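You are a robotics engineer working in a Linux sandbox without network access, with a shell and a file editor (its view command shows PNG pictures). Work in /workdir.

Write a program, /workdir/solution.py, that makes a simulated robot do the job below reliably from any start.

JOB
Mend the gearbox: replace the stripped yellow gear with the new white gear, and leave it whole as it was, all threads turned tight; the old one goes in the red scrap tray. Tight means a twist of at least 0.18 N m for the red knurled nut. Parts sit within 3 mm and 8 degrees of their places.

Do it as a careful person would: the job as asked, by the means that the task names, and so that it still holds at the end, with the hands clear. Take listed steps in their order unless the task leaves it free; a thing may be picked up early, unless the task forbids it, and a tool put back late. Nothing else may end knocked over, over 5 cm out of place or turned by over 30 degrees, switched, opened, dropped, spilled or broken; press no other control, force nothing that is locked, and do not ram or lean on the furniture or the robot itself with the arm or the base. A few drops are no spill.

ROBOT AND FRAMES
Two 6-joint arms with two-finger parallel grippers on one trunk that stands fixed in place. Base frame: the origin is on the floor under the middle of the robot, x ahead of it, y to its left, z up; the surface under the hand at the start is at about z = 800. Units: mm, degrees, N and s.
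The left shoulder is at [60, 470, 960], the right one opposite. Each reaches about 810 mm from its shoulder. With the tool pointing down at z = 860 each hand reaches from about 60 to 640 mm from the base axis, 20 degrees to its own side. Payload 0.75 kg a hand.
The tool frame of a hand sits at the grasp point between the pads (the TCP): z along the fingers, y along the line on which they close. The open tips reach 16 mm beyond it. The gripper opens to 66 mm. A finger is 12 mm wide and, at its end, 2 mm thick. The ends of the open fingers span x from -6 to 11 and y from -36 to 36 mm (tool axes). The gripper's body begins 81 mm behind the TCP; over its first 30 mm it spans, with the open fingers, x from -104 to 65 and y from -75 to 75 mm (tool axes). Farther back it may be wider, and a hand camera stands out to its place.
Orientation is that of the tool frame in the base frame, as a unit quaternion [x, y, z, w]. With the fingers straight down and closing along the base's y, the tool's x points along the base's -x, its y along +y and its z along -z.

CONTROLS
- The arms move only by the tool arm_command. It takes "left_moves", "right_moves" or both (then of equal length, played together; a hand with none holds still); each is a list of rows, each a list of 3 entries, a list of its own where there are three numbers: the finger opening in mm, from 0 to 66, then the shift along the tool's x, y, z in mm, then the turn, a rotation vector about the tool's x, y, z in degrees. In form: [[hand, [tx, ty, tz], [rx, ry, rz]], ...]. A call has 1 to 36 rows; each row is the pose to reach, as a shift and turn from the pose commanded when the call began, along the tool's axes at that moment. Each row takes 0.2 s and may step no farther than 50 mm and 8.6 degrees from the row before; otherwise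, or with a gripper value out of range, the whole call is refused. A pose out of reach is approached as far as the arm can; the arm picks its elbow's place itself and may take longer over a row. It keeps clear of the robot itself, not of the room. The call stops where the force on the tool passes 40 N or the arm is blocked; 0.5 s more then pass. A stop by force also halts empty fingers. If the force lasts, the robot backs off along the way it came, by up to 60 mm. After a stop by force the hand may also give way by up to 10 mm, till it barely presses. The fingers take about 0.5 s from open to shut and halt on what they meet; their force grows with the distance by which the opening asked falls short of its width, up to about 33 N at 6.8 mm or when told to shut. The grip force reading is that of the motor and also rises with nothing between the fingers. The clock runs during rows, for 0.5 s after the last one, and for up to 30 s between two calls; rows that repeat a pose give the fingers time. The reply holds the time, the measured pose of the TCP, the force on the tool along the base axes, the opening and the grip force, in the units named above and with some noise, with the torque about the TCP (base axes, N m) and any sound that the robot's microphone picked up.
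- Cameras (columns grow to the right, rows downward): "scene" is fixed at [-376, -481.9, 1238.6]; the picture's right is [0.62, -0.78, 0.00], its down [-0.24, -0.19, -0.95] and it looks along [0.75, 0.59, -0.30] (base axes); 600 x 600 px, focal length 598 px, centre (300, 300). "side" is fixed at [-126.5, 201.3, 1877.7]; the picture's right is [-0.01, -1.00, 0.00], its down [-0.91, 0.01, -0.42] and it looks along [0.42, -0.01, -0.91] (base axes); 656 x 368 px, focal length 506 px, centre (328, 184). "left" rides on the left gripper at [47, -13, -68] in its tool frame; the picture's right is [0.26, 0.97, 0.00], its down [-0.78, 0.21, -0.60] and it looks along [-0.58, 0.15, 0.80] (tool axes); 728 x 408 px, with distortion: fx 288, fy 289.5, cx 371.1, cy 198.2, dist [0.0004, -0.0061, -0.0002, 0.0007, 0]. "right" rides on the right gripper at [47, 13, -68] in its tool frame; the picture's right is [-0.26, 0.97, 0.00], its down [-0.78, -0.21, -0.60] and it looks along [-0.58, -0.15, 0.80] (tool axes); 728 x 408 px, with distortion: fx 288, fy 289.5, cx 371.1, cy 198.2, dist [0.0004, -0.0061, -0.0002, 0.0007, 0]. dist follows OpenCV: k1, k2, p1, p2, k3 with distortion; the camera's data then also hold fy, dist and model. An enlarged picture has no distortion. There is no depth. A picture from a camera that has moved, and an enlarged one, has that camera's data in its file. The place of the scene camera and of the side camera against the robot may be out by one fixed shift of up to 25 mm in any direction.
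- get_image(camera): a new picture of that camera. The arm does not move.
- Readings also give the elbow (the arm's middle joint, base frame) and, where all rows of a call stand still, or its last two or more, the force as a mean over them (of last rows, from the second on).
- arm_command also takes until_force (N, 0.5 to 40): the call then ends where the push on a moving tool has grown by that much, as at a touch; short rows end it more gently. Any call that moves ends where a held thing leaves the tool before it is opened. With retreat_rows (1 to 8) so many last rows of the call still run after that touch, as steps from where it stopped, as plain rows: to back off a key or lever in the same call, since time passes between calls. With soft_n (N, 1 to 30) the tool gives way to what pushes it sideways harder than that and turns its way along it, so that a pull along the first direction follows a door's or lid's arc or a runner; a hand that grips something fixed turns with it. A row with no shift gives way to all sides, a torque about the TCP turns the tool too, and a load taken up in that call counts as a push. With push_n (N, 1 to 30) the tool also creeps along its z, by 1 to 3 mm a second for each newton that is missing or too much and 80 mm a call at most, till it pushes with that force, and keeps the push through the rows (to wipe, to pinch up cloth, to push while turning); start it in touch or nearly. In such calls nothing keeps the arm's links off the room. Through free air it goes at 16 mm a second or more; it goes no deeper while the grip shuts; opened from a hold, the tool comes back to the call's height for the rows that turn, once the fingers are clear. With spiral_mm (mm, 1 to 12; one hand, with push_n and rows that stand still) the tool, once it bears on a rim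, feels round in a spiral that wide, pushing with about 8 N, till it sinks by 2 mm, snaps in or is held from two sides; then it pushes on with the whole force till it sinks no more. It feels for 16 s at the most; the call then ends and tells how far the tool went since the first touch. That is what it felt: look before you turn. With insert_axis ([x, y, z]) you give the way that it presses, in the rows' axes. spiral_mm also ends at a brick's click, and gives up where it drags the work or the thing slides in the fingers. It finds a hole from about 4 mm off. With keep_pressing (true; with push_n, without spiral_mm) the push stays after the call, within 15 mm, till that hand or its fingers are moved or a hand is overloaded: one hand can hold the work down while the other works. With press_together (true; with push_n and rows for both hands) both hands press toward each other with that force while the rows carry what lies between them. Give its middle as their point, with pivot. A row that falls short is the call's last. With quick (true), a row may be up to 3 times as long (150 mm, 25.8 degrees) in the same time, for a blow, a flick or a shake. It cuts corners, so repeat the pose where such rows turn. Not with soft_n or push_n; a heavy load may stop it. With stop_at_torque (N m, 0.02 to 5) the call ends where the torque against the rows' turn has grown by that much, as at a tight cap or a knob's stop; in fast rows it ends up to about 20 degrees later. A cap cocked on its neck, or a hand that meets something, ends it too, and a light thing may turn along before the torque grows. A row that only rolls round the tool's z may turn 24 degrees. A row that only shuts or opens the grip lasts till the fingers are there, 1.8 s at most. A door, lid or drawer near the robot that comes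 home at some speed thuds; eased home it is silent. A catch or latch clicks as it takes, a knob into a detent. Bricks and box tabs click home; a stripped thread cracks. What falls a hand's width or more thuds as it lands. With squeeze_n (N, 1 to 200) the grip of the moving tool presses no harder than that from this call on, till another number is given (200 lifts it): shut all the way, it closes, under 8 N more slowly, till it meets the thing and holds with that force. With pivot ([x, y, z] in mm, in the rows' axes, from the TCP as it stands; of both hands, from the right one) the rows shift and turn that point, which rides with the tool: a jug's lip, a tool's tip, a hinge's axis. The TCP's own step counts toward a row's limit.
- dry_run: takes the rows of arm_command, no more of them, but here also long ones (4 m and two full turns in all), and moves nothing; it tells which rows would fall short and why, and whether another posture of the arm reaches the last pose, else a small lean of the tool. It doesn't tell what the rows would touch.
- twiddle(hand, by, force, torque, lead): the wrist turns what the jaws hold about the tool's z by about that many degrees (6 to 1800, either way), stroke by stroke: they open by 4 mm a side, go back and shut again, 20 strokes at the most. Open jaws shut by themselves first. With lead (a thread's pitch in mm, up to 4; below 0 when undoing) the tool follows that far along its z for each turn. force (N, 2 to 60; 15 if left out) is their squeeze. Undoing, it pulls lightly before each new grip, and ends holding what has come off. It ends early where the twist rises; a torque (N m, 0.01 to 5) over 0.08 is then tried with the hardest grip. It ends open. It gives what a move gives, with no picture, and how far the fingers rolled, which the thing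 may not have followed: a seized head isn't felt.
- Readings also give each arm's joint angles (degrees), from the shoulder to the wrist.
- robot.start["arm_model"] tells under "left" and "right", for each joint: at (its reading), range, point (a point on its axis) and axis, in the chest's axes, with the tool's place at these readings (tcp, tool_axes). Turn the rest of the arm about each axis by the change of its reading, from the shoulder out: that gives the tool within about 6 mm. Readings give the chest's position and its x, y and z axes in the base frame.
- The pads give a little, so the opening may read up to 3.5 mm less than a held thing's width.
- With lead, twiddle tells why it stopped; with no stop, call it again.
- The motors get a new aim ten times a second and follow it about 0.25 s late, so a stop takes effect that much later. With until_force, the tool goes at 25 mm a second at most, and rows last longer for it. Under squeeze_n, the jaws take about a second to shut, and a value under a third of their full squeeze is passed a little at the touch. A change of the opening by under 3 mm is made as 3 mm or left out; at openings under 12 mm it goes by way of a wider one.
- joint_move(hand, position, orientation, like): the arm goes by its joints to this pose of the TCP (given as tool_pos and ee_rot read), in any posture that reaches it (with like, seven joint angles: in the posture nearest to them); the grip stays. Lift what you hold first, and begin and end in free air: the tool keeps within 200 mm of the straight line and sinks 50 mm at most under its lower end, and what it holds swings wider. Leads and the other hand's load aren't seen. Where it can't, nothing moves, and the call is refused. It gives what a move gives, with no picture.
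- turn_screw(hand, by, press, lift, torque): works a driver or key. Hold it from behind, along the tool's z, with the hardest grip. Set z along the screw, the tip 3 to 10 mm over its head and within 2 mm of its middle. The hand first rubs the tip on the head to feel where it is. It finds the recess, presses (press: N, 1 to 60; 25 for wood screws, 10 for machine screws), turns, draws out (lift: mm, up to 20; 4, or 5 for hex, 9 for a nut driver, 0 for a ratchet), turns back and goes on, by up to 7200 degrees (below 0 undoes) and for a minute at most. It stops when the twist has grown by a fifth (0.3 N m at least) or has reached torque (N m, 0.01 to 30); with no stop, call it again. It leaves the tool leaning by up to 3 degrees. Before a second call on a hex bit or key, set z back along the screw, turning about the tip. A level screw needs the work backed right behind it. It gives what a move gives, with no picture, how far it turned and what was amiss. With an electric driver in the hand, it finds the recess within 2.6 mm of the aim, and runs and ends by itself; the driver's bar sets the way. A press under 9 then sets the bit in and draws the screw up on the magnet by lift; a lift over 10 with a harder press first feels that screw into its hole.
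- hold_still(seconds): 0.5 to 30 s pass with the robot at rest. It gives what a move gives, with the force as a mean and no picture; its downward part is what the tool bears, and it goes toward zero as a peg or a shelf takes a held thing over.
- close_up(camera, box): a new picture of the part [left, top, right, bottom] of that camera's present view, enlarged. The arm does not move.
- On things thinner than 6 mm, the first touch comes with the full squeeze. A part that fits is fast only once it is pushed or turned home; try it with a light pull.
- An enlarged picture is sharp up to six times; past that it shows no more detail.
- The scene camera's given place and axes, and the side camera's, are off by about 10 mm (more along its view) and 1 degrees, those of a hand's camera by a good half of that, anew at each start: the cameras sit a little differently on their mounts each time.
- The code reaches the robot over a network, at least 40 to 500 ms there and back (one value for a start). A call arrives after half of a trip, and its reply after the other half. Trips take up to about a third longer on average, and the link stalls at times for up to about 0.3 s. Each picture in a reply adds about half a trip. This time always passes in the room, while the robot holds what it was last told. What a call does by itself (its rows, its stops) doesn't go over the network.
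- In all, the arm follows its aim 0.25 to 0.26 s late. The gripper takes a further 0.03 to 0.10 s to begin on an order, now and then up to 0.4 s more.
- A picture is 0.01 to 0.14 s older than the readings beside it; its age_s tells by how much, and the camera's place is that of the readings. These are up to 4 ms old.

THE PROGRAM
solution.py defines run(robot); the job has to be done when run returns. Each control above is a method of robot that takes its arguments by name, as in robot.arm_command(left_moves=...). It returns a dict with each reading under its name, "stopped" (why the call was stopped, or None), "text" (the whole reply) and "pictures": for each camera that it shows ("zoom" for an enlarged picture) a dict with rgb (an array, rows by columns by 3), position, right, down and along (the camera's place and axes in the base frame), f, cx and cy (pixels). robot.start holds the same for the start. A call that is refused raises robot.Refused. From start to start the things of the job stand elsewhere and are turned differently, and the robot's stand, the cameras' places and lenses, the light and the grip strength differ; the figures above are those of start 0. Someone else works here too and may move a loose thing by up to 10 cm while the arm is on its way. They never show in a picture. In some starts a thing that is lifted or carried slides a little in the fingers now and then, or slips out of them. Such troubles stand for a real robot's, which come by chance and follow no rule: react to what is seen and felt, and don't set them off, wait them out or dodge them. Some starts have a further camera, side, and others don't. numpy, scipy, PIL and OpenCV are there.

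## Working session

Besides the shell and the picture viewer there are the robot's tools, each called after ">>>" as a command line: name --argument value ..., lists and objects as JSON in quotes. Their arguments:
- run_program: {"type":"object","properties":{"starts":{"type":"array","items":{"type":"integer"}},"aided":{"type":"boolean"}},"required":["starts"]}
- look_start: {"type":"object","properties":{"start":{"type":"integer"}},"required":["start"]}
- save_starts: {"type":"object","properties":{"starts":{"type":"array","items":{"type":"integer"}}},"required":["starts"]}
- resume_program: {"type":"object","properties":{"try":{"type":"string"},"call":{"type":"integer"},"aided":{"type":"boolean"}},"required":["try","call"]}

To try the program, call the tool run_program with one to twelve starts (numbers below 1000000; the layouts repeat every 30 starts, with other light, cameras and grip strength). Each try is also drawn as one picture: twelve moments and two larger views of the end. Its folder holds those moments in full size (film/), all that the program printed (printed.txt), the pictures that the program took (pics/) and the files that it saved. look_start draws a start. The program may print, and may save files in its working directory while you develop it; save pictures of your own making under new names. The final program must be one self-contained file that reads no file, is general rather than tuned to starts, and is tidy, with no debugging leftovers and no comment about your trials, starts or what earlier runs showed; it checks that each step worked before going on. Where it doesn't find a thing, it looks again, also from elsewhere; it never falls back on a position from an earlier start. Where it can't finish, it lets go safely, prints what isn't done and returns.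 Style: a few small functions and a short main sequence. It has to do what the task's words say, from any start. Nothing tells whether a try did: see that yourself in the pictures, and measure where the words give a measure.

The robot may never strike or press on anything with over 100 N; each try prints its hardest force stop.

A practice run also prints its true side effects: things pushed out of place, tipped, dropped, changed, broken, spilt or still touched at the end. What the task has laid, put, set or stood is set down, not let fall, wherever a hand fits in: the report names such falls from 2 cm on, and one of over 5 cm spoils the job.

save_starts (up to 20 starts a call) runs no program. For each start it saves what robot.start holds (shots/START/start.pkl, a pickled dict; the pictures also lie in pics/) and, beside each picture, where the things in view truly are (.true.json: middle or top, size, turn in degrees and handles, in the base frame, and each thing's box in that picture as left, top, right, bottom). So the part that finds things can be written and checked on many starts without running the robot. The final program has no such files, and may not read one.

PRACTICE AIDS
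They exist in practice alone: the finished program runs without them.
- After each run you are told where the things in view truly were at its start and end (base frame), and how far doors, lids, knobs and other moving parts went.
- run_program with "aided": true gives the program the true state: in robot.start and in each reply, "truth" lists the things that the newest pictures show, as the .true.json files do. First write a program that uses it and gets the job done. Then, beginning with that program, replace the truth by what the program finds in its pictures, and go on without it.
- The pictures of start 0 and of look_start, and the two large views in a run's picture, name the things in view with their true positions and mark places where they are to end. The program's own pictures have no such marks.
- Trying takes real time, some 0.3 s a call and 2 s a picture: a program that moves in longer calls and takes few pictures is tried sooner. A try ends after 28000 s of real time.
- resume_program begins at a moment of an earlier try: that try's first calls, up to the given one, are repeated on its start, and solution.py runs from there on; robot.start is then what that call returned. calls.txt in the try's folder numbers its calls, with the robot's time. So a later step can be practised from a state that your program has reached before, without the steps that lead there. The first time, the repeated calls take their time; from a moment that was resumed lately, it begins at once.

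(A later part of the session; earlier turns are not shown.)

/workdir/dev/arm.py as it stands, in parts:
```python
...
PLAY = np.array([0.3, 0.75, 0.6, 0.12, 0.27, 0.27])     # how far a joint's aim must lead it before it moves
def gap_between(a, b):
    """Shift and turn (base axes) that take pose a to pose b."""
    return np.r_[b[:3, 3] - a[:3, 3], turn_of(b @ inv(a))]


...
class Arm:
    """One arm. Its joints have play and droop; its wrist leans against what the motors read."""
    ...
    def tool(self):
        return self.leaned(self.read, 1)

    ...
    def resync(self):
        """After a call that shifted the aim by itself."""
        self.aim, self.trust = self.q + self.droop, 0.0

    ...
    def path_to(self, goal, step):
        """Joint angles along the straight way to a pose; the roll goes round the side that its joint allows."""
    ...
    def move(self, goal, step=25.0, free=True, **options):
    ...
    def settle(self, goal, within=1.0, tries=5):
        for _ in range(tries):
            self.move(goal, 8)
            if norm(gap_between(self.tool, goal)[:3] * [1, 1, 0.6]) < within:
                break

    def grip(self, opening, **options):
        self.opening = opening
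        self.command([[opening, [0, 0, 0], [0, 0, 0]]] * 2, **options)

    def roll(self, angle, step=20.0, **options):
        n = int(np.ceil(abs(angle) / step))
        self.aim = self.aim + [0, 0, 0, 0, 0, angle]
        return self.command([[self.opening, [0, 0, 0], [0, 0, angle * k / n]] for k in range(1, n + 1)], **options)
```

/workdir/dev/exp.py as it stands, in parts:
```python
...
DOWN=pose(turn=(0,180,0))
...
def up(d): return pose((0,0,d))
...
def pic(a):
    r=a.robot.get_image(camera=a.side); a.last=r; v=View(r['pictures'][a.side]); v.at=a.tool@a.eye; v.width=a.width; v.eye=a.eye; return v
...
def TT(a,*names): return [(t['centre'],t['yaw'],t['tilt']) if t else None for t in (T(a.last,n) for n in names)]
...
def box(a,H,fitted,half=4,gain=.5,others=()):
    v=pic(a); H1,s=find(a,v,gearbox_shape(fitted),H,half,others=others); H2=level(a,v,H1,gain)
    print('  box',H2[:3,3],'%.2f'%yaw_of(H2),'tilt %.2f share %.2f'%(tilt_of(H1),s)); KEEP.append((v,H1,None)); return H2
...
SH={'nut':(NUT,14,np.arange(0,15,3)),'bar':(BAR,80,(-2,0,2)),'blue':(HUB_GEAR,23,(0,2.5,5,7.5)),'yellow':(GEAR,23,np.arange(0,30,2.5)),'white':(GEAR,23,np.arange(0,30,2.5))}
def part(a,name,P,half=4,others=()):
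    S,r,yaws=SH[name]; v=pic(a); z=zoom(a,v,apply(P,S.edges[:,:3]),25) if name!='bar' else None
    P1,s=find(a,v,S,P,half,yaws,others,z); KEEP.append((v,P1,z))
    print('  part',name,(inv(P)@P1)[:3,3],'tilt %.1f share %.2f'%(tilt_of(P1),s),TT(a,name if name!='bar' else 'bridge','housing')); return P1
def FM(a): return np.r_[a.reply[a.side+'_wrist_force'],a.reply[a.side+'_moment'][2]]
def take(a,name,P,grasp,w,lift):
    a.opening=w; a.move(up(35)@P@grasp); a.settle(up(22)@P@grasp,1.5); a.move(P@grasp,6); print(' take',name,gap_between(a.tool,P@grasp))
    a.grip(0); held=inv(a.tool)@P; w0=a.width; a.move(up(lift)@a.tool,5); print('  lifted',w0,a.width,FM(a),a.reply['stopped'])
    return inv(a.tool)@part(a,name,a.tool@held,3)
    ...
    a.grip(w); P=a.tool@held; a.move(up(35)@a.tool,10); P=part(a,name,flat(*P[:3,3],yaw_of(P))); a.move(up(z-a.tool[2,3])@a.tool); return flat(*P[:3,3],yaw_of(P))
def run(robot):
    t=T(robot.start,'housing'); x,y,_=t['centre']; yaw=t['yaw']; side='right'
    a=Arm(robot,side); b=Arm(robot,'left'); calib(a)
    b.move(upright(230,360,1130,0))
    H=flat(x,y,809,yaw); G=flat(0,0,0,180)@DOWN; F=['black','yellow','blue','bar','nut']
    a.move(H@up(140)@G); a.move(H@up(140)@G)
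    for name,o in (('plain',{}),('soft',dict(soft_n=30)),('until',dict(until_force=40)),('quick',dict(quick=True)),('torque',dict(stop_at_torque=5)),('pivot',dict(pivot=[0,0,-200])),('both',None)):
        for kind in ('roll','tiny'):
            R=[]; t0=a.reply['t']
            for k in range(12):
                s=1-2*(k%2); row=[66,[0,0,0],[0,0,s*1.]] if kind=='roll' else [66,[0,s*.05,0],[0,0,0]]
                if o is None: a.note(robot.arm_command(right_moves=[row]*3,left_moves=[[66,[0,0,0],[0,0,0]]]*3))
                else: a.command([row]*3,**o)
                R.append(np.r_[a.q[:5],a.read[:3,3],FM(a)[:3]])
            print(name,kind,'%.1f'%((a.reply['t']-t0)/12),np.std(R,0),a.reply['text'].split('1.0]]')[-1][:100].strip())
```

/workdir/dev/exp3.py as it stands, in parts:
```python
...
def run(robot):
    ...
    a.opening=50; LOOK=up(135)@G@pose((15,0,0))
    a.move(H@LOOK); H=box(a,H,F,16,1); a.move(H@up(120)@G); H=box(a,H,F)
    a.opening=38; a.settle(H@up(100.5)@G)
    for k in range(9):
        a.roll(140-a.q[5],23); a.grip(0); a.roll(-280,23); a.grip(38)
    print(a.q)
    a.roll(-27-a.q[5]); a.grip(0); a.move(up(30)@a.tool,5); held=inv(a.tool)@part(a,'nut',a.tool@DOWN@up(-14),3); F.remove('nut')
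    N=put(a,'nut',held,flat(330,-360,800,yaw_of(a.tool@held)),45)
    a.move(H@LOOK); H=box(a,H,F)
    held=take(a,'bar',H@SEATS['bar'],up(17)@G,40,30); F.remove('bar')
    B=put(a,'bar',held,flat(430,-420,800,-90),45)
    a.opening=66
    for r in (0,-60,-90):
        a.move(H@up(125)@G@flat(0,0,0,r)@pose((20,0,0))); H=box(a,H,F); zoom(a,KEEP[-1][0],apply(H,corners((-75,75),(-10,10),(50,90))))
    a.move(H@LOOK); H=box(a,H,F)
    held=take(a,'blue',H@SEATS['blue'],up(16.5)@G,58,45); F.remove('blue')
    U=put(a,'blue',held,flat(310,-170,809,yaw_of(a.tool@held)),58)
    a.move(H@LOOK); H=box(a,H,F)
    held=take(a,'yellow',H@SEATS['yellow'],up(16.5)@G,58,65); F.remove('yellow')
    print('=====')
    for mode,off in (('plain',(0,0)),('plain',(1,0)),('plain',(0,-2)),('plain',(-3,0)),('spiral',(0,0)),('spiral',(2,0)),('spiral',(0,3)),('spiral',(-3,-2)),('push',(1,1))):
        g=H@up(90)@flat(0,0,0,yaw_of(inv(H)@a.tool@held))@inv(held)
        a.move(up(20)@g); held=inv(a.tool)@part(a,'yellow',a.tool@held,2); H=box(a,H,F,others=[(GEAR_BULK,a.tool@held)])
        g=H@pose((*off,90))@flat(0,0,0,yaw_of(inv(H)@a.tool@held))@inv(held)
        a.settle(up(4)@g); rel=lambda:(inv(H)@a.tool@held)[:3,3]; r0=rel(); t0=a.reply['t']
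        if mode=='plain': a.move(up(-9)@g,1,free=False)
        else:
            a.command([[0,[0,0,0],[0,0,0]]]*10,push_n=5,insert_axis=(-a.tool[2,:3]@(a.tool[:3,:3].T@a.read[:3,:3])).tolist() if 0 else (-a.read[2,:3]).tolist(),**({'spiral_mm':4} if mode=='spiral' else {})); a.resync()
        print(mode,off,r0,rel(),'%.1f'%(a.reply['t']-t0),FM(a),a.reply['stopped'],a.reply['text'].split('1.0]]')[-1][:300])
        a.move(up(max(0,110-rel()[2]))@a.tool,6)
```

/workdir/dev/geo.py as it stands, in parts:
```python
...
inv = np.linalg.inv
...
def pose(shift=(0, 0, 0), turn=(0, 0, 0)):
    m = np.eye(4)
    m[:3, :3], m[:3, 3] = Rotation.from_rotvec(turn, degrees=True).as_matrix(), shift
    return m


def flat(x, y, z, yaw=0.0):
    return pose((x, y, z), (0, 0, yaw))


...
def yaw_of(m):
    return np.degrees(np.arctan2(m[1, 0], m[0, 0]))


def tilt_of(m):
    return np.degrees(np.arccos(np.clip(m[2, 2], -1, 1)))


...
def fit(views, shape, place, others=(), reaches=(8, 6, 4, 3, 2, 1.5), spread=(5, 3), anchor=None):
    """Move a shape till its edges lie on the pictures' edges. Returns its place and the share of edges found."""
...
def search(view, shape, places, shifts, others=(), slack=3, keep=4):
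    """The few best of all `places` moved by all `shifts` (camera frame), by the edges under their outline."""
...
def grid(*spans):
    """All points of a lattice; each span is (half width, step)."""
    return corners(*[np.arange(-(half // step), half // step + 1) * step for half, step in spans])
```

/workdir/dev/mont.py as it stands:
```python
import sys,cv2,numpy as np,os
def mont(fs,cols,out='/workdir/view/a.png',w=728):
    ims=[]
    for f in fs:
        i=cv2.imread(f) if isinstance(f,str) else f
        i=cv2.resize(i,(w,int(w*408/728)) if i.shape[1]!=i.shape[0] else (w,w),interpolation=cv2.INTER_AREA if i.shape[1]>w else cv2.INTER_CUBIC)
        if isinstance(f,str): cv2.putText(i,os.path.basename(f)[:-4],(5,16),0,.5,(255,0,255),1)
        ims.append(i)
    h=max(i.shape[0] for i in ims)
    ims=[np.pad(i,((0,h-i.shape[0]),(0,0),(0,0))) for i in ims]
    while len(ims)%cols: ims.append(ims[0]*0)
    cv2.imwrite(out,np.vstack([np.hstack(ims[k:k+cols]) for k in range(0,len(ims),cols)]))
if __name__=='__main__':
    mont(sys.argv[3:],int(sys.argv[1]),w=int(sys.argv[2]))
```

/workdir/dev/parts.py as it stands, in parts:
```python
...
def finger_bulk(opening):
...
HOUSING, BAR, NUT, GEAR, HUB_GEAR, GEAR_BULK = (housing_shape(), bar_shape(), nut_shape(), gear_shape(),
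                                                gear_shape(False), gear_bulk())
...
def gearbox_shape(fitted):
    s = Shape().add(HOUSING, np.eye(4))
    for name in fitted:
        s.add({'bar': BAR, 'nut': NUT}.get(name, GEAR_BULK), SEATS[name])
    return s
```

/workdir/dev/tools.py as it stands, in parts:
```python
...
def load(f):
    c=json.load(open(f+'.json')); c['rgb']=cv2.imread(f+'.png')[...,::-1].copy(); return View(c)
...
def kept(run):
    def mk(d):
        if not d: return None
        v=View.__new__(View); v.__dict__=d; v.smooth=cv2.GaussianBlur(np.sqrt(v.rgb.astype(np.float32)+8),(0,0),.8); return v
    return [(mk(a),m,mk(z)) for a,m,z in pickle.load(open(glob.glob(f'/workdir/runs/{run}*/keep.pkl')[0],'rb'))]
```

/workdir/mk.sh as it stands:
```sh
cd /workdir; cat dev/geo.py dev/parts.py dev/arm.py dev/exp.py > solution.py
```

>>> run_program --starts '[0]' --aided true

```text
start 0: the program ran to its end; ended at 216 s after 171 calls; force stops 0; side effects: none; picture: runs/015_start0/film.png
truly, at the start (base frame, mm): gearbox housing middle [392.0, -71.0, 854.0], turned -102.0 degrees; black gear middle [398.0, -41.0, 853.0], turned -102.0 degrees; white gear middle [316.0, 196.0, 818.0], turned 83.0 degrees; blue gear middle [386.0, -100.0, 871.0], turned -102.0 degrees; bridge bar middle [392.0, -71.0, 886.0], turned -102.0 degrees; red knurled nut middle [392.0, -71.0, 898.0], turned -102.0 degrees; stripped yellow gear middle [392.0, -71.0, 862.0], turned -102.0 degrees; scrap top [390.0, -239.0, 813.0], turned -90.0 degrees; plywood work board middle [372.0, 1.0, 804.0], turned -90.0 degrees; red scrap tray middle [390.0, -239.0, 820.0], turned -90.0 degrees; blue motor shaft middle [640.0, 114.0, 835.0], turned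 to 0.0 degrees (shut 0.0, open 360.0); blue turntable motor middle [657.0, 127.0, 817.0], turned 38.0 degrees; big cardboard offcut middle [595.0, 319.0, 802.0], turned -88.0 degrees; super glue tube middle [599.0, -298.0, 805.0], turned 118.0 degrees; black cross connector middle [628.0, -162.0, 810.0], turned -74.0 degrees; super glue tube cap middle [626.0, -284.0, 806.0], turned 118.0 degrees
truly, at the end (base frame, mm): gearbox housing middle [392.0, -71.0, 854.0], turned -102.0 degrees; black gear middle [398.0, -41.0, 853.0], turned -102.0 degrees; white gear middle [316.0, 196.0, 818.0], turned 83.0 degrees; blue gear middle [386.0, -100.0, 871.0], turned -102.0 degrees; bridge bar middle [392.0, -71.0, 886.0], turned -102.0 degrees; red knurled nut middle [392.0, -71.0, 898.0], turned -102.0 degrees; stripped yellow gear middle [392.0, -71.0, 862.0], turned -102.0 degrees; scrap top [390.0, -239.0, 813.0], turned -90.0 degrees; plywood work board middle [372.0, 1.0, 804.0], turned -90.0 degrees; red scrap tray middle [390.0, -239.0, 820.0], turned -90.0 degrees; black cross connector middle [628.0, -162.0, 810.0], turned -74.0 degrees; blue motor shaft middle [640.0, 114.0, 835.0], turned to 0.0 degrees (shut 0.0, open 360.0); gearbox leaflet middle [371.0, 542.0, 933.0], turned -88.0 degrees; super glue tube middle [599.0, -298.0, 805.0], turned 118.0 degrees; super glue tube cap middle [626.0, -284.0, 806.0], turned 118.0 degrees; cardboard disc middle [699.0, 1.0, 804.0], turned -90.0 degrees
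truly, parts that move: blue motor shaft turns from 0 (shut) to 360 (open) degrees: 0 at the start, 0 to 0 on the way, 0 at the end
plain roll 1.2 [0.01 0.02 0.15 0.16 0.17 0.66 0.37 0.89 1.46 1.84 0.77] 
plain tiny 1.2 [0.01 0.01 0.06 0.03 0.05 0.07 0.26 0.33 0.79 1.38 0.7 ] 
soft roll 1.2 [0.02 0.02 0.07 0.1  0.1  0.22 0.34 0.17 0.53 0.58 0.74] 
soft tiny 1.2 [0.01 0.02 0.04 0.01 0.04 0.15 0.11 0.09 2.01 2.41 1.19] 
until roll 1.2 [0.01 0.02 0.13 0.12 0.29 0.55 0.44 0.51 1.82 2.7  0.64] 
until tiny 1.2 [0.01 0.03 0.09 0.02 0.05 0.14 0.12 0.27 2.27 2.55 1.22] 
quick roll 1.2 [0.01 0.01 0.06 0.07 0.14 0.36 0.44 0.34 1.99 2.29 0.79] 
quick tiny 1.2 [0.02 0.04 0.11 0.01 0.03 0.32 0.2  0.21 1.11 1.39 0.48] 
torque roll 1.2 [0.01 0.03 0.18 0.1  0.22 0.3  0.58 0.93 2.22 2.64 1.39] 
torque tiny 1.2 [0.02 0.01 0.05 0.02 0.03 0.06 0.19 0.18 0.83 0.77 0.49] 
pivot roll 1.2 [0.02 0.02 0.03 0.08 0.17 0.34 0.49 0.07 0.84 1.05 0.82] 
pivot tiny 1.2 [0.02 0.01 0.08 0.02 0.02 0.32 0.15 0.41 1.25 1.62 0.95] 
both roll 1.2 [0.01 0.01 0.05 0.1  0.15 0.34 0.41 0.19 2.23 2.47 0.53] 
both tiny 1.2 [0.01 0.01 0.02 0.02 0.06 0.1  0.15 0.18 1.6  1.51 0.5 ]
```

```bash
cd /workdir; python3 - <<'E'
s=open('dev/exp3.py').read()
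s=s[:s.index("    print('=====')")]
s=s.replace("flat(310,-170,809,","flat(330,-450,800,")
i=s.index("    a.opening=66\n    for r in (0,-60"); j=s.index("    a.move(H@LOOK); H=box(a,H,F)\n    held=take(a,'blue'")
s=s[:i]+s[j:]
s=s.replace("def run(robot):",'''MOVES=[]
_mv=Arm.move
def _move(self,goal,step=25.,free=True,**o):
    q0=self.q.copy(); d=self.droop.copy(); p=self.path_to(goal,step); r=_mv(self,goal,step,free,**o)
    MOVES.append((self.side,q0,p[-2],p[-1],self.q.copy(),d,len(p),free,gap_between(self.tool,goal))); return r
Arm.move=_move
def slip_on(a,name,held,H,F,x,tip,seat,sink):
    S=SH[name][0] if name in('bar','nut') else GEAR_BULK
    def goal(z,off=(0,0)): return H@pose((x+off[0],off[1],z))@flat(0,0,0,0 if name=='bar' else yaw_of(inv(H)@a.tool@held))@inv(held)
    rel=lambda:(inv(H)@a.tool@held)[:3,3]-[x,0,0]
    a.move(up(max(0,940-a.tool[2,3]))@a.tool); a.move(goal(115)); held=inv(a.tool)@part(a,name,a.tool@held,2); H=box(a,H,F,others=[(S,a.tool@held)])
    a.settle(goal(tip+4),1.2,3); bias=np.zeros(2); print('  hover',rel())
    for k in range(8):
        a.move(goal(tip-sink-2,bias),1.5,free=False); r=rel(); print('  try',k,r,'yaw %.2f'%yaw_of(inv(H)@a.tool@held),FM(a))
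        if r[2]<tip-sink: break
        bias-=.5*r[:2]
    if name=='bar':
        for k in range(8):
            a.move(goal(74,rel()[:2]*.5),2,free=False); r=rel(); print('  try2',k,r,'yaw %.2f'%yaw_of(inv(H)@a.tool@held),FM(a))
            if r[2]<78: break
    a.move(goal(seat-3,rel()[:2]*.5),4,free=False); print(' seated',rel(),FM(a)); pic(a); print(TT(a,name if name!='bar' else 'bridge','housing'))
    return H,held
def run(robot):''')
s+='''    print('=====')
    H,_=slip_on(a,'yellow',held,H,F,0,90,44,2); a.grip(58); a.move(up(940-a.tool[2,3])@a.tool,8); F.append('yellow')
    def fetch(name,P,z,w):
        a.opening=w; g=up(z)@G; a.move(up(940-(P@g)[2,3])@P@g); a.move(up(40)@P@g); P=part(a,name,P,6); P=flat(*P[:3,3],yaw_of(P) if name=='bar' else yaw_of(a.tool@inv(g)))
        return take(a,name,P,g,w,20)
    held=fetch('blue',flat(*U[:3,3],yaw),16.5,58)
    H,_=slip_on(a,'blue',held,H,F,30,80.5,53,2); a.grip(58); a.move(up(940-a.tool[2,3])@a.tool,8); F.append('blue')
    held=fetch('bar',B,17,40)
    H,_=slip_on(a,'bar',held,H,F,0,90,72,2); a.grip(45); a.move(up(940-a.tool[2,3])@a.tool,8); F.append('bar')
    held=fetch('nut',flat(*N[:3,3],yaw-110),19.5,42)
    H,held=slip_on(a,'nut',held,H,F,0,90,88,1)
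    tight=False
    for k in range(12):
        st=a.roll(140-a.q[5],10 if k<7 else 4 if 0 else 10,stop_at_torque=.12); 
        f=FM(a); N=part(a,'nut',a.tool@held,3); print(k,(inv(H)@N)[:3,3],(inv(H)@a.tool)[:3,3],a.q[5],f,st)
        if st: a.resync(); break
        a.grip(38); a.roll(-280,23); a.settle(flat(*H[:3,3])@up((inv(H)@N)[2,3]+19)@flat(0,0,0,yaw_of(a.tool@DOWN))@DOWN,1.5,2); a.grip(0); held=inv(a.tool)@N
    for k in range(14):
        a.roll(2); pic(a); print('t',k,'%.1f'%a.q[5],FM(a),TT(a,'nut','housing'),a.reply['text'].split('1.0]]')[-1][:100].strip())
    pickle.dump(MOVES,open('moves.pkl','wb'))
    a.grip(45); a.move(up(940-a.tool[2,3])@a.tool,8)
'''
open('dev/exp.py','w').write(s)
E
sh mk.sh; python3 -c "import solution"
```

```text
(no output)
```

>>> run_program --starts '[0]' --aided true

```text
start 0: the program ran to its end; ended at 574 s after 304 calls; force stops 0; side effects: none; picture: runs/016_start0/film.png
truly, at the start (base frame, mm): gearbox housing middle [392.0, -71.0, 854.0], turned -102.0 degrees; black gear middle [398.0, -41.0, 853.0], turned -102.0 degrees; white gear middle [316.0, 196.0, 818.0], turned 83.0 degrees; blue gear middle [386.0, -100.0, 871.0], turned -102.0 degrees; bridge bar middle [392.0, -71.0, 886.0], turned -102.0 degrees; red knurled nut middle [392.0, -71.0, 898.0], turned -102.0 degrees; stripped yellow gear middle [392.0, -71.0, 862.0], turned -102.0 degrees; scrap top [390.0, -239.0, 813.0], turned -90.0 degrees; plywood work board middle [372.0, 1.0, 804.0], turned -90.0 degrees; red scrap tray middle [390.0, -239.0, 820.0], turned -90.0 degrees; blue motor shaft middle [640.0, 114.0, 835.0], turned to 0.0 degrees (shut 0.0, open 360.0); blue turntable motor middle [657.0, 127.0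, 817.0], turned 38.0 degrees; big cardboard offcut middle [595.0, 319.0, 802.0], turned -88.0 degrees; super glue tube middle [599.0, -298.0, 805.0], turned 118.0 degrees; black cross connector middle [628.0, -162.0, 810.0], turned -74.0 degrees; super glue tube cap middle [626.0, -284.0, 806.0], turned 118.0 degrees
truly, at the end (base frame, mm): gearbox housing middle [391.0, -71.0, 854.0], turned -105.0 degrees; black gear middle [399.0, -42.0, 853.0], turned -104.0 degrees; white gear middle [316.0, 196.0, 818.0], turned 83.0 degrees; blue gear middle [384.0, -100.0, 871.0], turned -106.0 degrees; bridge bar middle [494.0, -57.0, 804.0], turned -95.0 degrees; red knurled nut middle [391.0, -71.0, 898.0], turned -133.0 degrees; stripped yellow gear middle [391.0, -71.0, 862.0], turned -104.0 degrees; scrap top [390.0, -239.0, 813.0], turned -90.0 degrees; plywood work board middle [372.0, 2.0, 804.0], turned -90.0 degrees; red scrap tray middle [390.0, -239.0, 820.0], turned -90.0 degrees; black cross connector middle [628.0, -162.0, 810.0], turned -74.0 degrees; blue motor shaft middle [640.0, 114.0, 835.0], turned to 0.0 degrees (shut 0.0, open 360.0); gearbox leaflet middle [371.0, 542.0, 933.0], turned -88.0 degrees; super glue tube middle [599.0, -298.0, 805.0], turned 118.0 degrees; cardboard disc middle [699.0, 1.0, 804.0], turned -90.0 degrees; super glue tube cap middle [626.0, -284.0, 806.0], turned 118.0 degrees
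truly, parts that move: blue motor shaft turns from 0 (shut) to 360 (open) degrees: 0 at the start, 0 to 0 on the way, 0 at the end; top drawer unit drawer slides from 0 (shut) to 455 (open) mm: 0 at the start, 0 to 0 on the way, 0 at the end; multimeter dial turns from -48 (shut) to 48 (open) degrees: -48 at the start, -48 to -48 on the way, -48 at the end
059904444 [1.8  2.5  0.   0.08] None
  part nut [ 0.17 -0.72 -0.52] tilt 0.4 share 0.96 [([393.0, -71.0, 900.0], -120.0, 0), ([393.0, -71.0, 854.0], -102.0, 0)]
5 [ 0.73  0.21 83.24] [ -0.02   0.14 103.21] 139.58247610861687 [2.8  2.2  1.1  0.08] None
  part nut [-0.6  -0.32 -0.42] tilt 0.5 share 0.96 [([393.0, -71.0, 900.0], -39.0, 0), ([393.0, -71.0, 854.0], -102.0, 0)]
6 [ 0.74  0.43 82.32] [ -0.14   0.22 102.91] 139.43676226837928 [-0.8  -1.6  -0.4   0.09] None
  part nut [ 0.05  0.33 -0.3 ] tilt 0.5 share 0.96 [([393.0, -71.0, 899.0], 45.0, 0), ([393.0, -71.0, 854.0], -102.0, 0)]
7 [ 0.82  0.32 81.72] [ 0.91  0.54 99.51] 139.49175633714088 [-4.1  -4.5  -1.1   0.11] None
  part nut [ 0.26 -0.38 -0.36] tilt 0.6 share 0.94 [([391.0, -72.0, 898.0], -121.0, 0), ([391.0, -72.0, 854.0], -104.0, 0)]
8 [ 1.77 -1.04 81.06] [ 1.36 -0.59 98.81] 31.72457166885144 [ 2.2   2.7   2.6  -0.32] stopped in row 18 (right hand): the torque grew by the amount asked; the commanded pose is now the measured one
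t 0 32.0 [-2.3  -4.4   0.3   0.29] [([391.0, -72.0, 898.0], -121.0, 0), ([391.0, -72.0, 854.0], -104.0, 0)] 
t 1 34.2 [-4.4  -5.1  -0.4   0.16] [([391.0, -72.0, 898.0], -121.0, 0), ([391.0, -72.0, 854.0], -104.0, 0)] 
t 2 36.2 [4.9  4.2  4.7  0.26] [([391.0, -72.0, 898.0], -122.0, 0), ([391.0, -72.0, 854.0], -104.0, 0)] 
t 3 38.1 [1.   1.5  0.8  0.31] [([391.0, -71.0, 898.0], -123.0, 0), ([391.0, -71.0, 854.0], -104.0, 0)] 
t 4 39.9 [1.6 1.6 0.6 0.3] [([391.0, -71.0, 898.0], -125.0, 0), ([391.0, -71.0, 854.0], -104.0, 0)] 
t 5 42.0 [-3.   -4.9   0.4   0.35] [([391.0, -71.0, 898.0], -127.0, 0), ([391.0, -71.0, 854.0], -104.0, 0)] 
t 6 43.9 [1.6  0.5  3.   0.35] [([391.0, -71.0, 898.0], -128.0, 0), ([391.0, -71.0, 854.0], -104.0, 0)] 
t 7 46.0 [-3.4  -5.1  -0.2   0.38] [([391.0, -71.0, 898.0], -130.0, 0), ([391.0, -71.0, 854.0], -104.0, 0)] 
t 8 48.0 [-1.8  -3.    0.1   0.37] [([391.0, -71.0, 898.0], -132.0, 0), ([391.0, -71.0, 854.0], -104.0, 0)] 
t 9 49.8 [1.7  2.8  3.8  0.38] [([391.0, -71.0, 898.0], -133.0, 0), ([391.0, -71.0, 854.0], -104.0, 0)] 
t 10 52.0 [2.   1.9  3.   0.53] [([391.0, -71.0, 898.0], -133.0, 0), ([391.0, -71.0, 854.0], -104.0, 0)] 
t 11 53.4 [-3.3  -5.   -0.1   0.58] [([391.0, -71.0, 898.0], -133.0, 0), ([391.0, -71.0, 854.0], -105.0, 0)] 
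t 12 55.4 [3.8  5.1  5.   0.62] [([391.0, -71.0, 898.0], -133.0, 0), ([391.0, -71.0, 854.0], -105.0, 0)] 
t 13 57.7 [2.7  4.3  5.2  0.59] [([391.0, -71.0, 898.0], -133.0, 0), ([391.0, -71.0, 854.0], -105.0, 0)]
```

```bash
cd /workdir; sed -n '/=====/,/^4 /p' runs/016_start0/printed.txt | cut -c1-170
```

```text
=====
  part yellow [-0.01 -0.01 -0.01] tilt 0.1 share 0.76 [([393.0, -71.0, 931.0], -101.0, 0), ([392.0, -71.0, 854.0], -102.0, 0)]
  box [392.52 -67.79 809.57] -102.12 tilt 0.31 share 0.95
  hover [ 1.34 -0.5  92.8 ]
  try 0 [-0.15 -0.53 85.5 ] yaw 15.38 [ 1.6   1.6  -0.2  -0.02]
 seated [-3.33 -1.   45.8 ] [2.3 3.2 0.3 0. ]
[([392.0, -71.0, 875.0], -102.0, 1), ([392.0, -71.0, 854.0], -102.0, 0)]
  part blue [-0.09 -0.29  0.14] tilt 0.1 share 0.91 [([328.0, -448.0, 809.0], -103.0, 0), ([392.0, -71.0, 854.0], -102.0, 0)]
 take blue [-0.13 -0.81  0.41 -0.11 -0.1  -0.16]
  lifted 43.4 43.4 [ 2.7  -0.3  -0.4  -0.04] None
  part blue [-1.02  0.01  0.09] tilt 0.8 share 0.92 [([332.0, -447.0, 831.0], -103.0, 1), ([392.0, -71.0, 854.0], -102.0, 0)]
  part blue [-0.05  0.06 -0.23] tilt 1.6 share 0.88 [([390.0, -101.0, 931.0], -102.0, 1), ([392.0, -71.0, 854.0], -102.0, 0)]
  box [392.32 -68.08 809.51] -101.69 tilt 0.17 share 0.81
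  hover [ 0.18  0.77 84.36]
  try 0 [ 0.92 -0.48 80.76] yaw 4.34 [-5.1  -5.1  -0.3  -0.02]
  try 1 [-1.41  0.86 80.45] yaw 4.33 [3.3  4.7  4.9  0.01]
  try 2 [-0.08 -0.28 77.76] yaw 4.17 [-0.6  -0.8  -1.3  -0.05]
 seated [-0.46 -0.28 53.26] [-2.   -2.   -0.7   0.01]
[([386.0, -100.0, 872.0], -103.0, 1), ([393.0, -71.0, 854.0], -102.0, 0)]
  part bar [-0.48 -0.66  0.13] tilt 0.8 share 0.94 [([432.0, -418.0, 804.0], -91.0, 0), ([393.0, -71.0, 854.0], -102.0, 0)]
 take bar [ 0.93 -0.44  1.53  0.1  -0.21 -0.28]
  lifted 21.4 21.4 [ 3.6   0.2  -1.8   0.04] None
  part bar [-1.36 -0.7  -0.7 ] tilt 1.8 share 0.98 [([433.0, -417.0, 826.0], -91.0, 0), ([393.0, -71.0, 854.0], -102.0, 0)]
  part bar [ 0.02  0.05 -0.03] tilt 1.1 share 0.93 [([394.0, -70.0, 927.0], -102.0, 1), ([393.0, -71.0, 854.0], -102.0, 0)]
  box [392.69 -65.01 809.55] -102.09 tilt 0.07 share 1.00
  hover [ 0.56  1.15 94.35]
  try 0 [ 0.92  1.76 90.35] yaw -0.18 [2.   1.8  3.6  0.02]
  try 1 [ 0.92  1.3  90.45] yaw -0.09 [2.5  1.3  3.8  0.02]
  try 2 [ 0.13  1.57 90.55] yaw -0.26 [2.1 1.1 2.1 0. ]
  try 3 [ 0.64  0.61 90.55] yaw -0.26 [-4.2  -3.5  -1.2   0.06]
  try 4 [-0.36  0.75 90.45] yaw -0.19 [0.3  0.   2.1  0.02]
  try 5 [-0.25  0.26 90.45] yaw -0.26 [-2.1  -3.7   0.3   0.07]
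  try 6 [ 0.43 -0.31 90.65] yaw -0.26 [ 1.3  -0.5   1.9   0.02]
  try 7 [-1.85 -0.13 90.55] yaw -0.19 [1.6  1.8  2.3  0.04]
  try2 0 [-2.54  0.35 90.56] yaw -0.12 [-4.5  -4.3   9.7  -0.05]
  try2 1 [-3.32  0.84 90.36] yaw -0.12 [-4.   -5.1   9.5  -0.01]
  try2 2 [-3.76  1.26 90.36] yaw 0.04 [-7.3  -7.1   7.3  -0.07]
  try2 3 [-3.52  1.32 90.66] yaw 0.11 [-6.   -6.6   7.2   0.07]
  try2 4 [-3.7   1.57 90.56] yaw -0.13 [-6.6  -8.4   8.2  -0.02]
  try2 5 [-3.86  1.72 90.67] yaw 0.03 [-5.7  -6.8   7.2   0.08]
  try2 6 [-4.39  1.98 90.66] yaw -0.22 [-4.9  -5.5   7.8  -0.05]
  try2 7 [-4.55  2.13 90.67] yaw 0.03 [-6.3  -6.4   7.6   0.01]
 seated [-4.87  2.39 90.47] [-1.5  -2.   14.5  -0.02]
[([396.0, -64.0, 904.0], -102.0, 1), ([393.0, -70.0, 854.0], -102.0, 0)]
  part nut [ 0.97 -0.73 -0.15] tilt 0.6 share 0.89 [([332.0, -359.0, 808.0], -115.0, 0), ([393.0, -70.0, 854.0], -102.0, 0)]
 take nut [-0.21  0.84 -0.32  0.13 -0.07  0.48]
  lifted 25.4 25.4 [ 1.5  -0.2   0.1   0.01] None
  part nut [-0.11  0.06 -0.17] tilt 0.7 share 0.92 [([335.0, -358.0, 833.0], -115.0, 1), ([393.0, -70.0, 854.0], -102.0, 0)]
  part nut [-0.35  0.29 -0.65] tilt 1.1 share 0.94 [([393.0, -68.0, 927.0], -113.0, 1), ([393.0, -70.0, 854.0], -102.0, 0)]
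  box [392.06 -66.79 809.79] -101.90 tilt 0.95 share 0.41
  hover [ 0.    1.96 94.67]
  try 0 [ 0.26  2.07 90.27] yaw -99.96 [ 1.6   1.6   3.5  -0.01]
  try 1 [ 0.58  0.97 90.37] yaw -100.18 [-2.5  -2.6  -0.6  -0.03]
  try 2 [ 0.33  0.02 87.27] yaw -100.32 [-4.4  -5.8  -5.8  -0.04]
 seated [-0.32  0.52 87.27] [-1.3  -2.5  -0.7   0.03]
[([393.0, -70.0, 904.0], -113.0, 0), ([393.0, -70.0, 854.0], -102.0, 0)]
  part nut [-0.26  0.14 -0.06] tilt 0.5 share 0.95 [([393.0, -70.0, 904.0], -168.0, 0), ([393.0, -70.0, 854.0], -102.0, 0)]
0 [-0.3   0.15 87.  ] [ -0.93   0.05 107.81] 140.08202744790574 [1.2  2.5  1.2  0.08] None
  part nut [-0.5  -0.25 -0.37] tilt 0.4 share 0.97 [([393.0, -70.0, 904.0], -87.0, 0), ([393.0, -70.0, 854.0], -102.0, 0)]
1 [ 0.03 -0.02 86.32] [ -0.49  -0.06 106.11] 139.49055872827483 [-0.1  -1.    0.2   0.11] None
  part nut [-0.42  0.25 -0.24] tilt 0.4 share 0.96 [([393.0, -70.0, 903.0], -7.0, 0), ([393.0, -70.0, 854.0], -102.0, 0)]
2 [ 0.1  -0.01 85.49] [ -0.96  -0.26 105.81] 139.28178807752695 [0.3  1.1  0.4  0.07] None
  part nut [ 0.12  0.65 -0.05] tilt 0.5 share 0.97 [([393.0, -71.0, 902.0], 76.0, 0), ([393.0, -71.0, 854.0], -102.0, 0)]
3 [ 0.19  0.03 84.83] [ -1.39  -0.15 105.11] 139.61567410170204 [-1.4  -1.   -0.2   0.11] None
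  part nut [ 0.65  0.14 -0.36] tilt 0.4 share 0.98 [([393.0, -71.0, 901.0], 158.0, 0), ([393.0, -71.0, 854.0], -102.0, 0)]
4 [ 0.52  0.15 84.27] [ -0.02   0.14 102.81] 139.51983059904444 [1.8  2.5  0.   0.08] None
```

View /workdir/runs/016_start0/film.png

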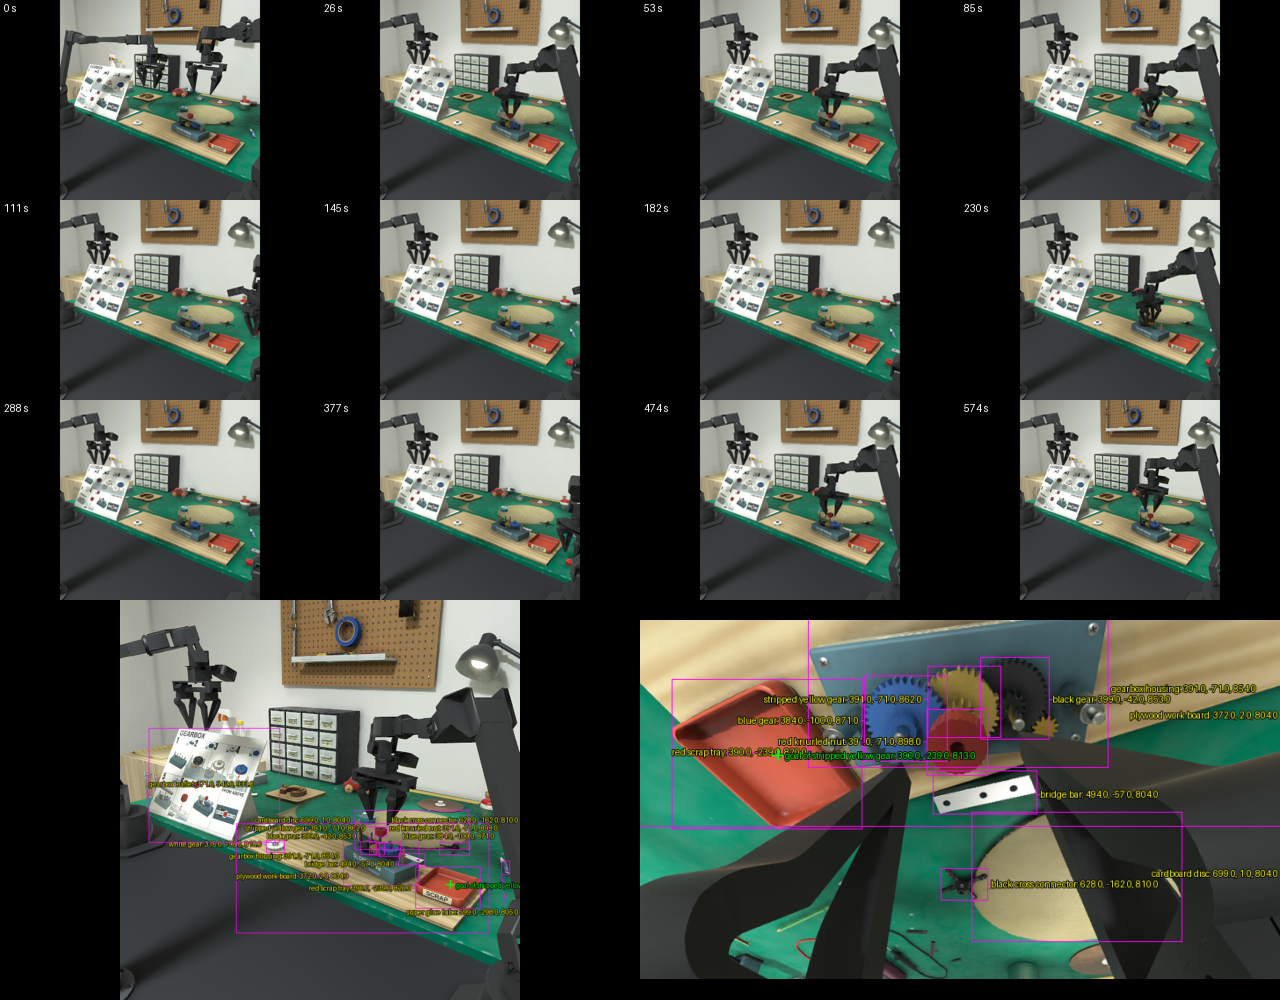

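```bash
cd /workdir
grep -n "get_image\|close_up" runs/016_start0/calls.txt | sed -n 16,24p; ls runs/016_start0/pics/*.png | xargs -n1 basename | sed -n 20,34p | tr '\n' ' '; cat > dev/a3.py <<'E'
import pickle,sys,glob,numpy as np
np.set_printoptions(suppress=True,precision=2,linewidth=200)
for f in sorted(sum([glob.glob(f'/workdir/runs/{r}*/moves.pkl') for r in sys.argv[1:]],[])):
  for side in ('left','right'):
    M=[m for m in pickle.load(open(f,'rb')) if m[7] and m[0]==side]
    if len(M)<15: continue
    q0,p2,p1,q,d=(np.array([m[k] for m in M]) for k in range(1,6)); E=np.array([m[8] for m in M]); n=np.array([m[6] for m in M])
    sg=np.clip((p1-p2)*(n[:,None]-1)/.06,-1,1); e=q-p1; small=np.abs(p1-q0)[:,:3].max(1)<8
    print(f[14:28],side,len(M),small.sum(),'rms',np.sqrt((E[small]**2).mean(0)),'big',np.sqrt((E[~small]**2).mean(0)))
    print('   over',np.array([np.polyfit(sg[:,j],e[:,j],1)[0] for j in range(6)]),'rms',e[small].std(0),'droop',d.mean(0),d.std(0))
E
python3 dev/a3.py 016
```

```text
105:105 211.5 s get_image
106:106 211.7 s close_up
109:109 215.9 s get_image
110:110 216.1 s close_up
111:111 216.7 s get_image
117:117 229.8 s get_image
122:122 241.5 s get_image
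123:123 241.7 s close_up
130:130 253.9 s get_image
132_right.png 133_zoom.png 137_right.png 138_zoom.png 139_right.png 146_right.png 151_right.png 152_zoom.png 160_right.png 161_zoom.png 165_right.png 166_zoom.png 167_right.png 175_right.png 181_right.png 016_start0/mov right 100 75 rms [1.47 1.03 1.55 0.21 0.31 0.17] big [2.2  1.34 2.37 0.67 0.48 0.25]
   over [ 0.05  0.21  0.22 -0.11  0.07  0.08] rms [0.08 0.23 0.3  0.15 0.23 0.16] droop [-0.09 -0.42  0.17 -0.4  -0.14  0.22] [0.1  0.28 0.3  0.45 0.24 0.27]
```

```bash
cd /workdir; P=runs/016_start0/pics; python3 dev/mont.py 2 728 $P/139_right.png $P/146_right.png $P/167_right.png $P/175_right.png; sed -n 112,118p runs/016_start0/calls.txt
```

```text
112 219.2 s arm_command
113 221.0 s arm_command
114 222.9 s arm_command
115 225.3 s arm_command
116 229.7 s arm_command
117 229.8 s get_image
118 231.1 s arm_command
```

View /workdir/view/a.png

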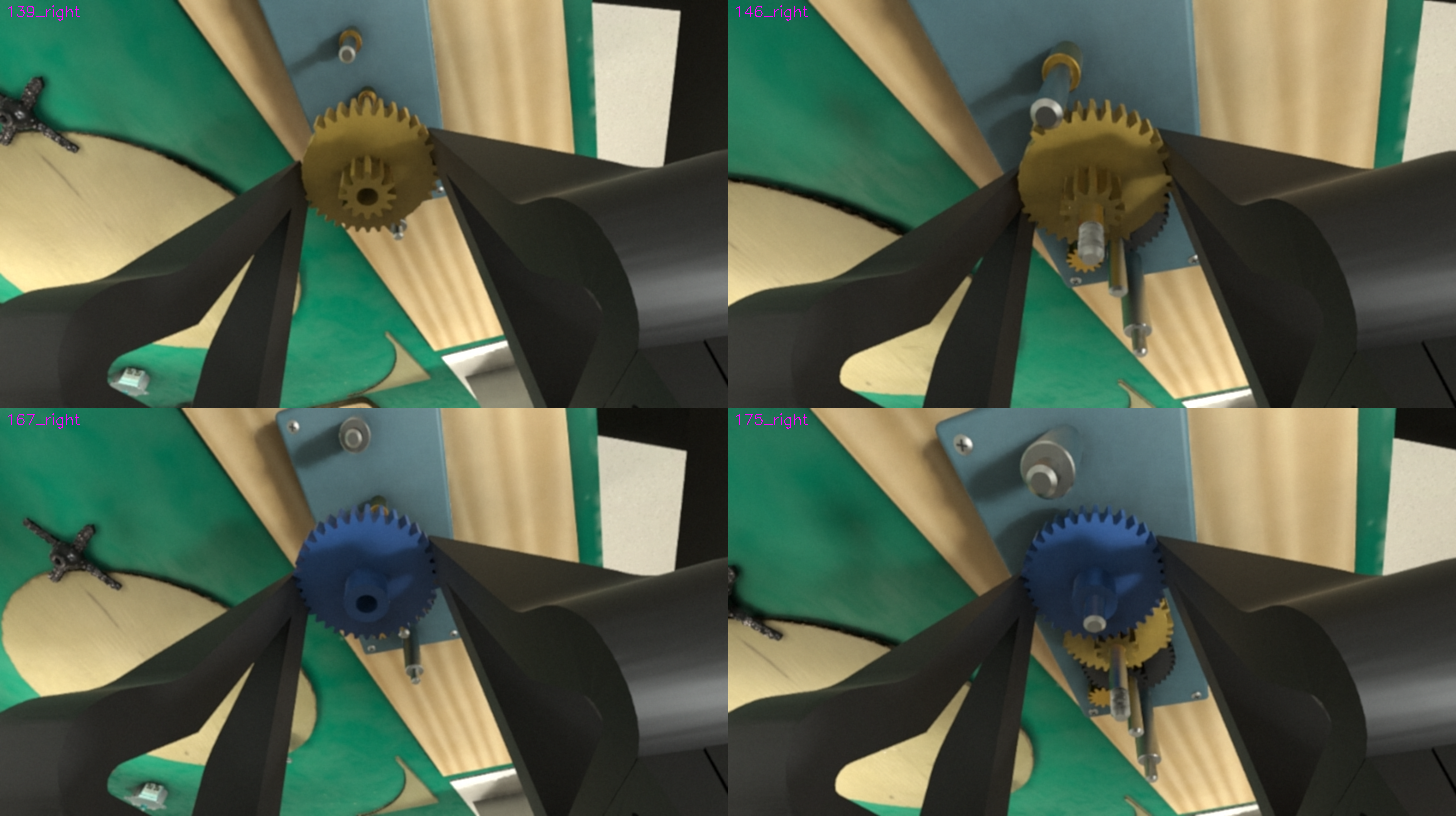

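```bash
cd /workdir/dev; cat > b5.py <<'E'
from tools import *
exec(open('/workdir/dev/parts.py').read())
P='/workdir/runs/016_start0/pics/'
K=kept('013'); eye=K[0][0].eye
S=gearbox_shape(['black']); H=flat(392,-71,809,-102)
for n in ('139','146','167','175'):
    v=load(P+n+'_right'); oth=[(finger_bulk(43.4),inv(eye),1.5)]
    Gs=GEAR if n<'150' else HUB_GEAR
    M=inv(eye)@up(16) if 0 else inv(eye)@pose((0,0,16),(0,180,0))
    g,s=max((fit([v],Gs,m,oth,spread=(10,8)) for m in search(v,Gs,[M@flat(0,0,0,a) for a in np.arange(0,30,2.5)],grid((6,1),(6,1),(12,2)),oth,slack=1,keep=10)),key=lambda f:f[1])
    oth.append((GEAR_BULK,g,1)); M=inv(v.place)@H
    h,s2=max((fit([v],S,m,oth,spread=(10,3)) for m in search(v,S,[M],grid((14,1),(14,1),(20,2)),oth,slack=2,keep=10)),key=lambda f:f[1])
    print(n,'read cam',v.place[:3,3],'true cam',(H@inv(h))[:3,3],'%.2f'%s2,'gear in tool',(eye@g)[:3,3],'%.1f %.2f'%(180-tilt_of(eye@g),s),'gear in box',(inv(h)@g)[:3,3],tilt_of(inv(h)@g))
E
python3 b5.py
```

```text
139 read cam [ 368.5 -110.6 1007.7] true cam [ 368.57 -115.87 1009.41] 0.94 gear in tool [ 0.05 -0.13 16.39] 0.4 0.77 gear in box [ -0.12  -0.2  112.89] 0.2605444697513837
146 read cam [ 367.5 -108.8  939.9] true cam [ 368.02 -114.06  941.07] 0.76 gear in tool [ 3.29 -0.05  5.62] 1.7 0.60 gear in box [ 0.33 -0.15 56.2 ] 0.6747726104075823
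167 read cam [ 364.8 -138.6 1008.2] true cam [ 363.71 -142.72 1009.82] 0.82 gear in tool [ 0.41 -0.1  16.35] 0.2 0.83 gear in box [ 29.87   3.37 112.54] 2.0254100570334934
175 read cam [ 361.2 -139.9  947.6] true cam [ 360.78 -145.01  948.87] 0.76 gear in tool [ 0.59 -0.17 16.06] 0.3 0.74 gear in box [30.38  0.14 53.08] 0.6844365418185524
```

```bash
cd /workdir
python3 - <<'E'
import json
t=json.load(open('shots/3/pics/000_left.true.json')); print([ (x['name'],x.get('box')) for x in t['things']][:3], t['things'][0].keys())
E
cat > dev/c1.py <<'E'
from tools import *
ims=[]
for s in range(30):
    side='left' if s%2 else 'right'
    ims.append(cv2.imread(f'/workdir/shots/{s}/pics/000_{side}.png')[:230])
ims=[cv2.resize(i,(364,115),interpolation=cv2.INTER_AREA) for i in ims]
cv2.imwrite('/workdir/view/a.png',np.vstack([np.hstack(ims[k:k+4]) for k in range(0,28,4)]))
E
cd dev; python3 c1.py
```

```text
[('gearbox housing', [137, 31, 319, 126]), ('black gear', [228, 66, 271, 113]), ('white gear', [405, 35, 450, 84])] dict_keys(['name', 'centre', 'size', 'yaw', 'tilt', 'foot_top_z', 'box'])
```

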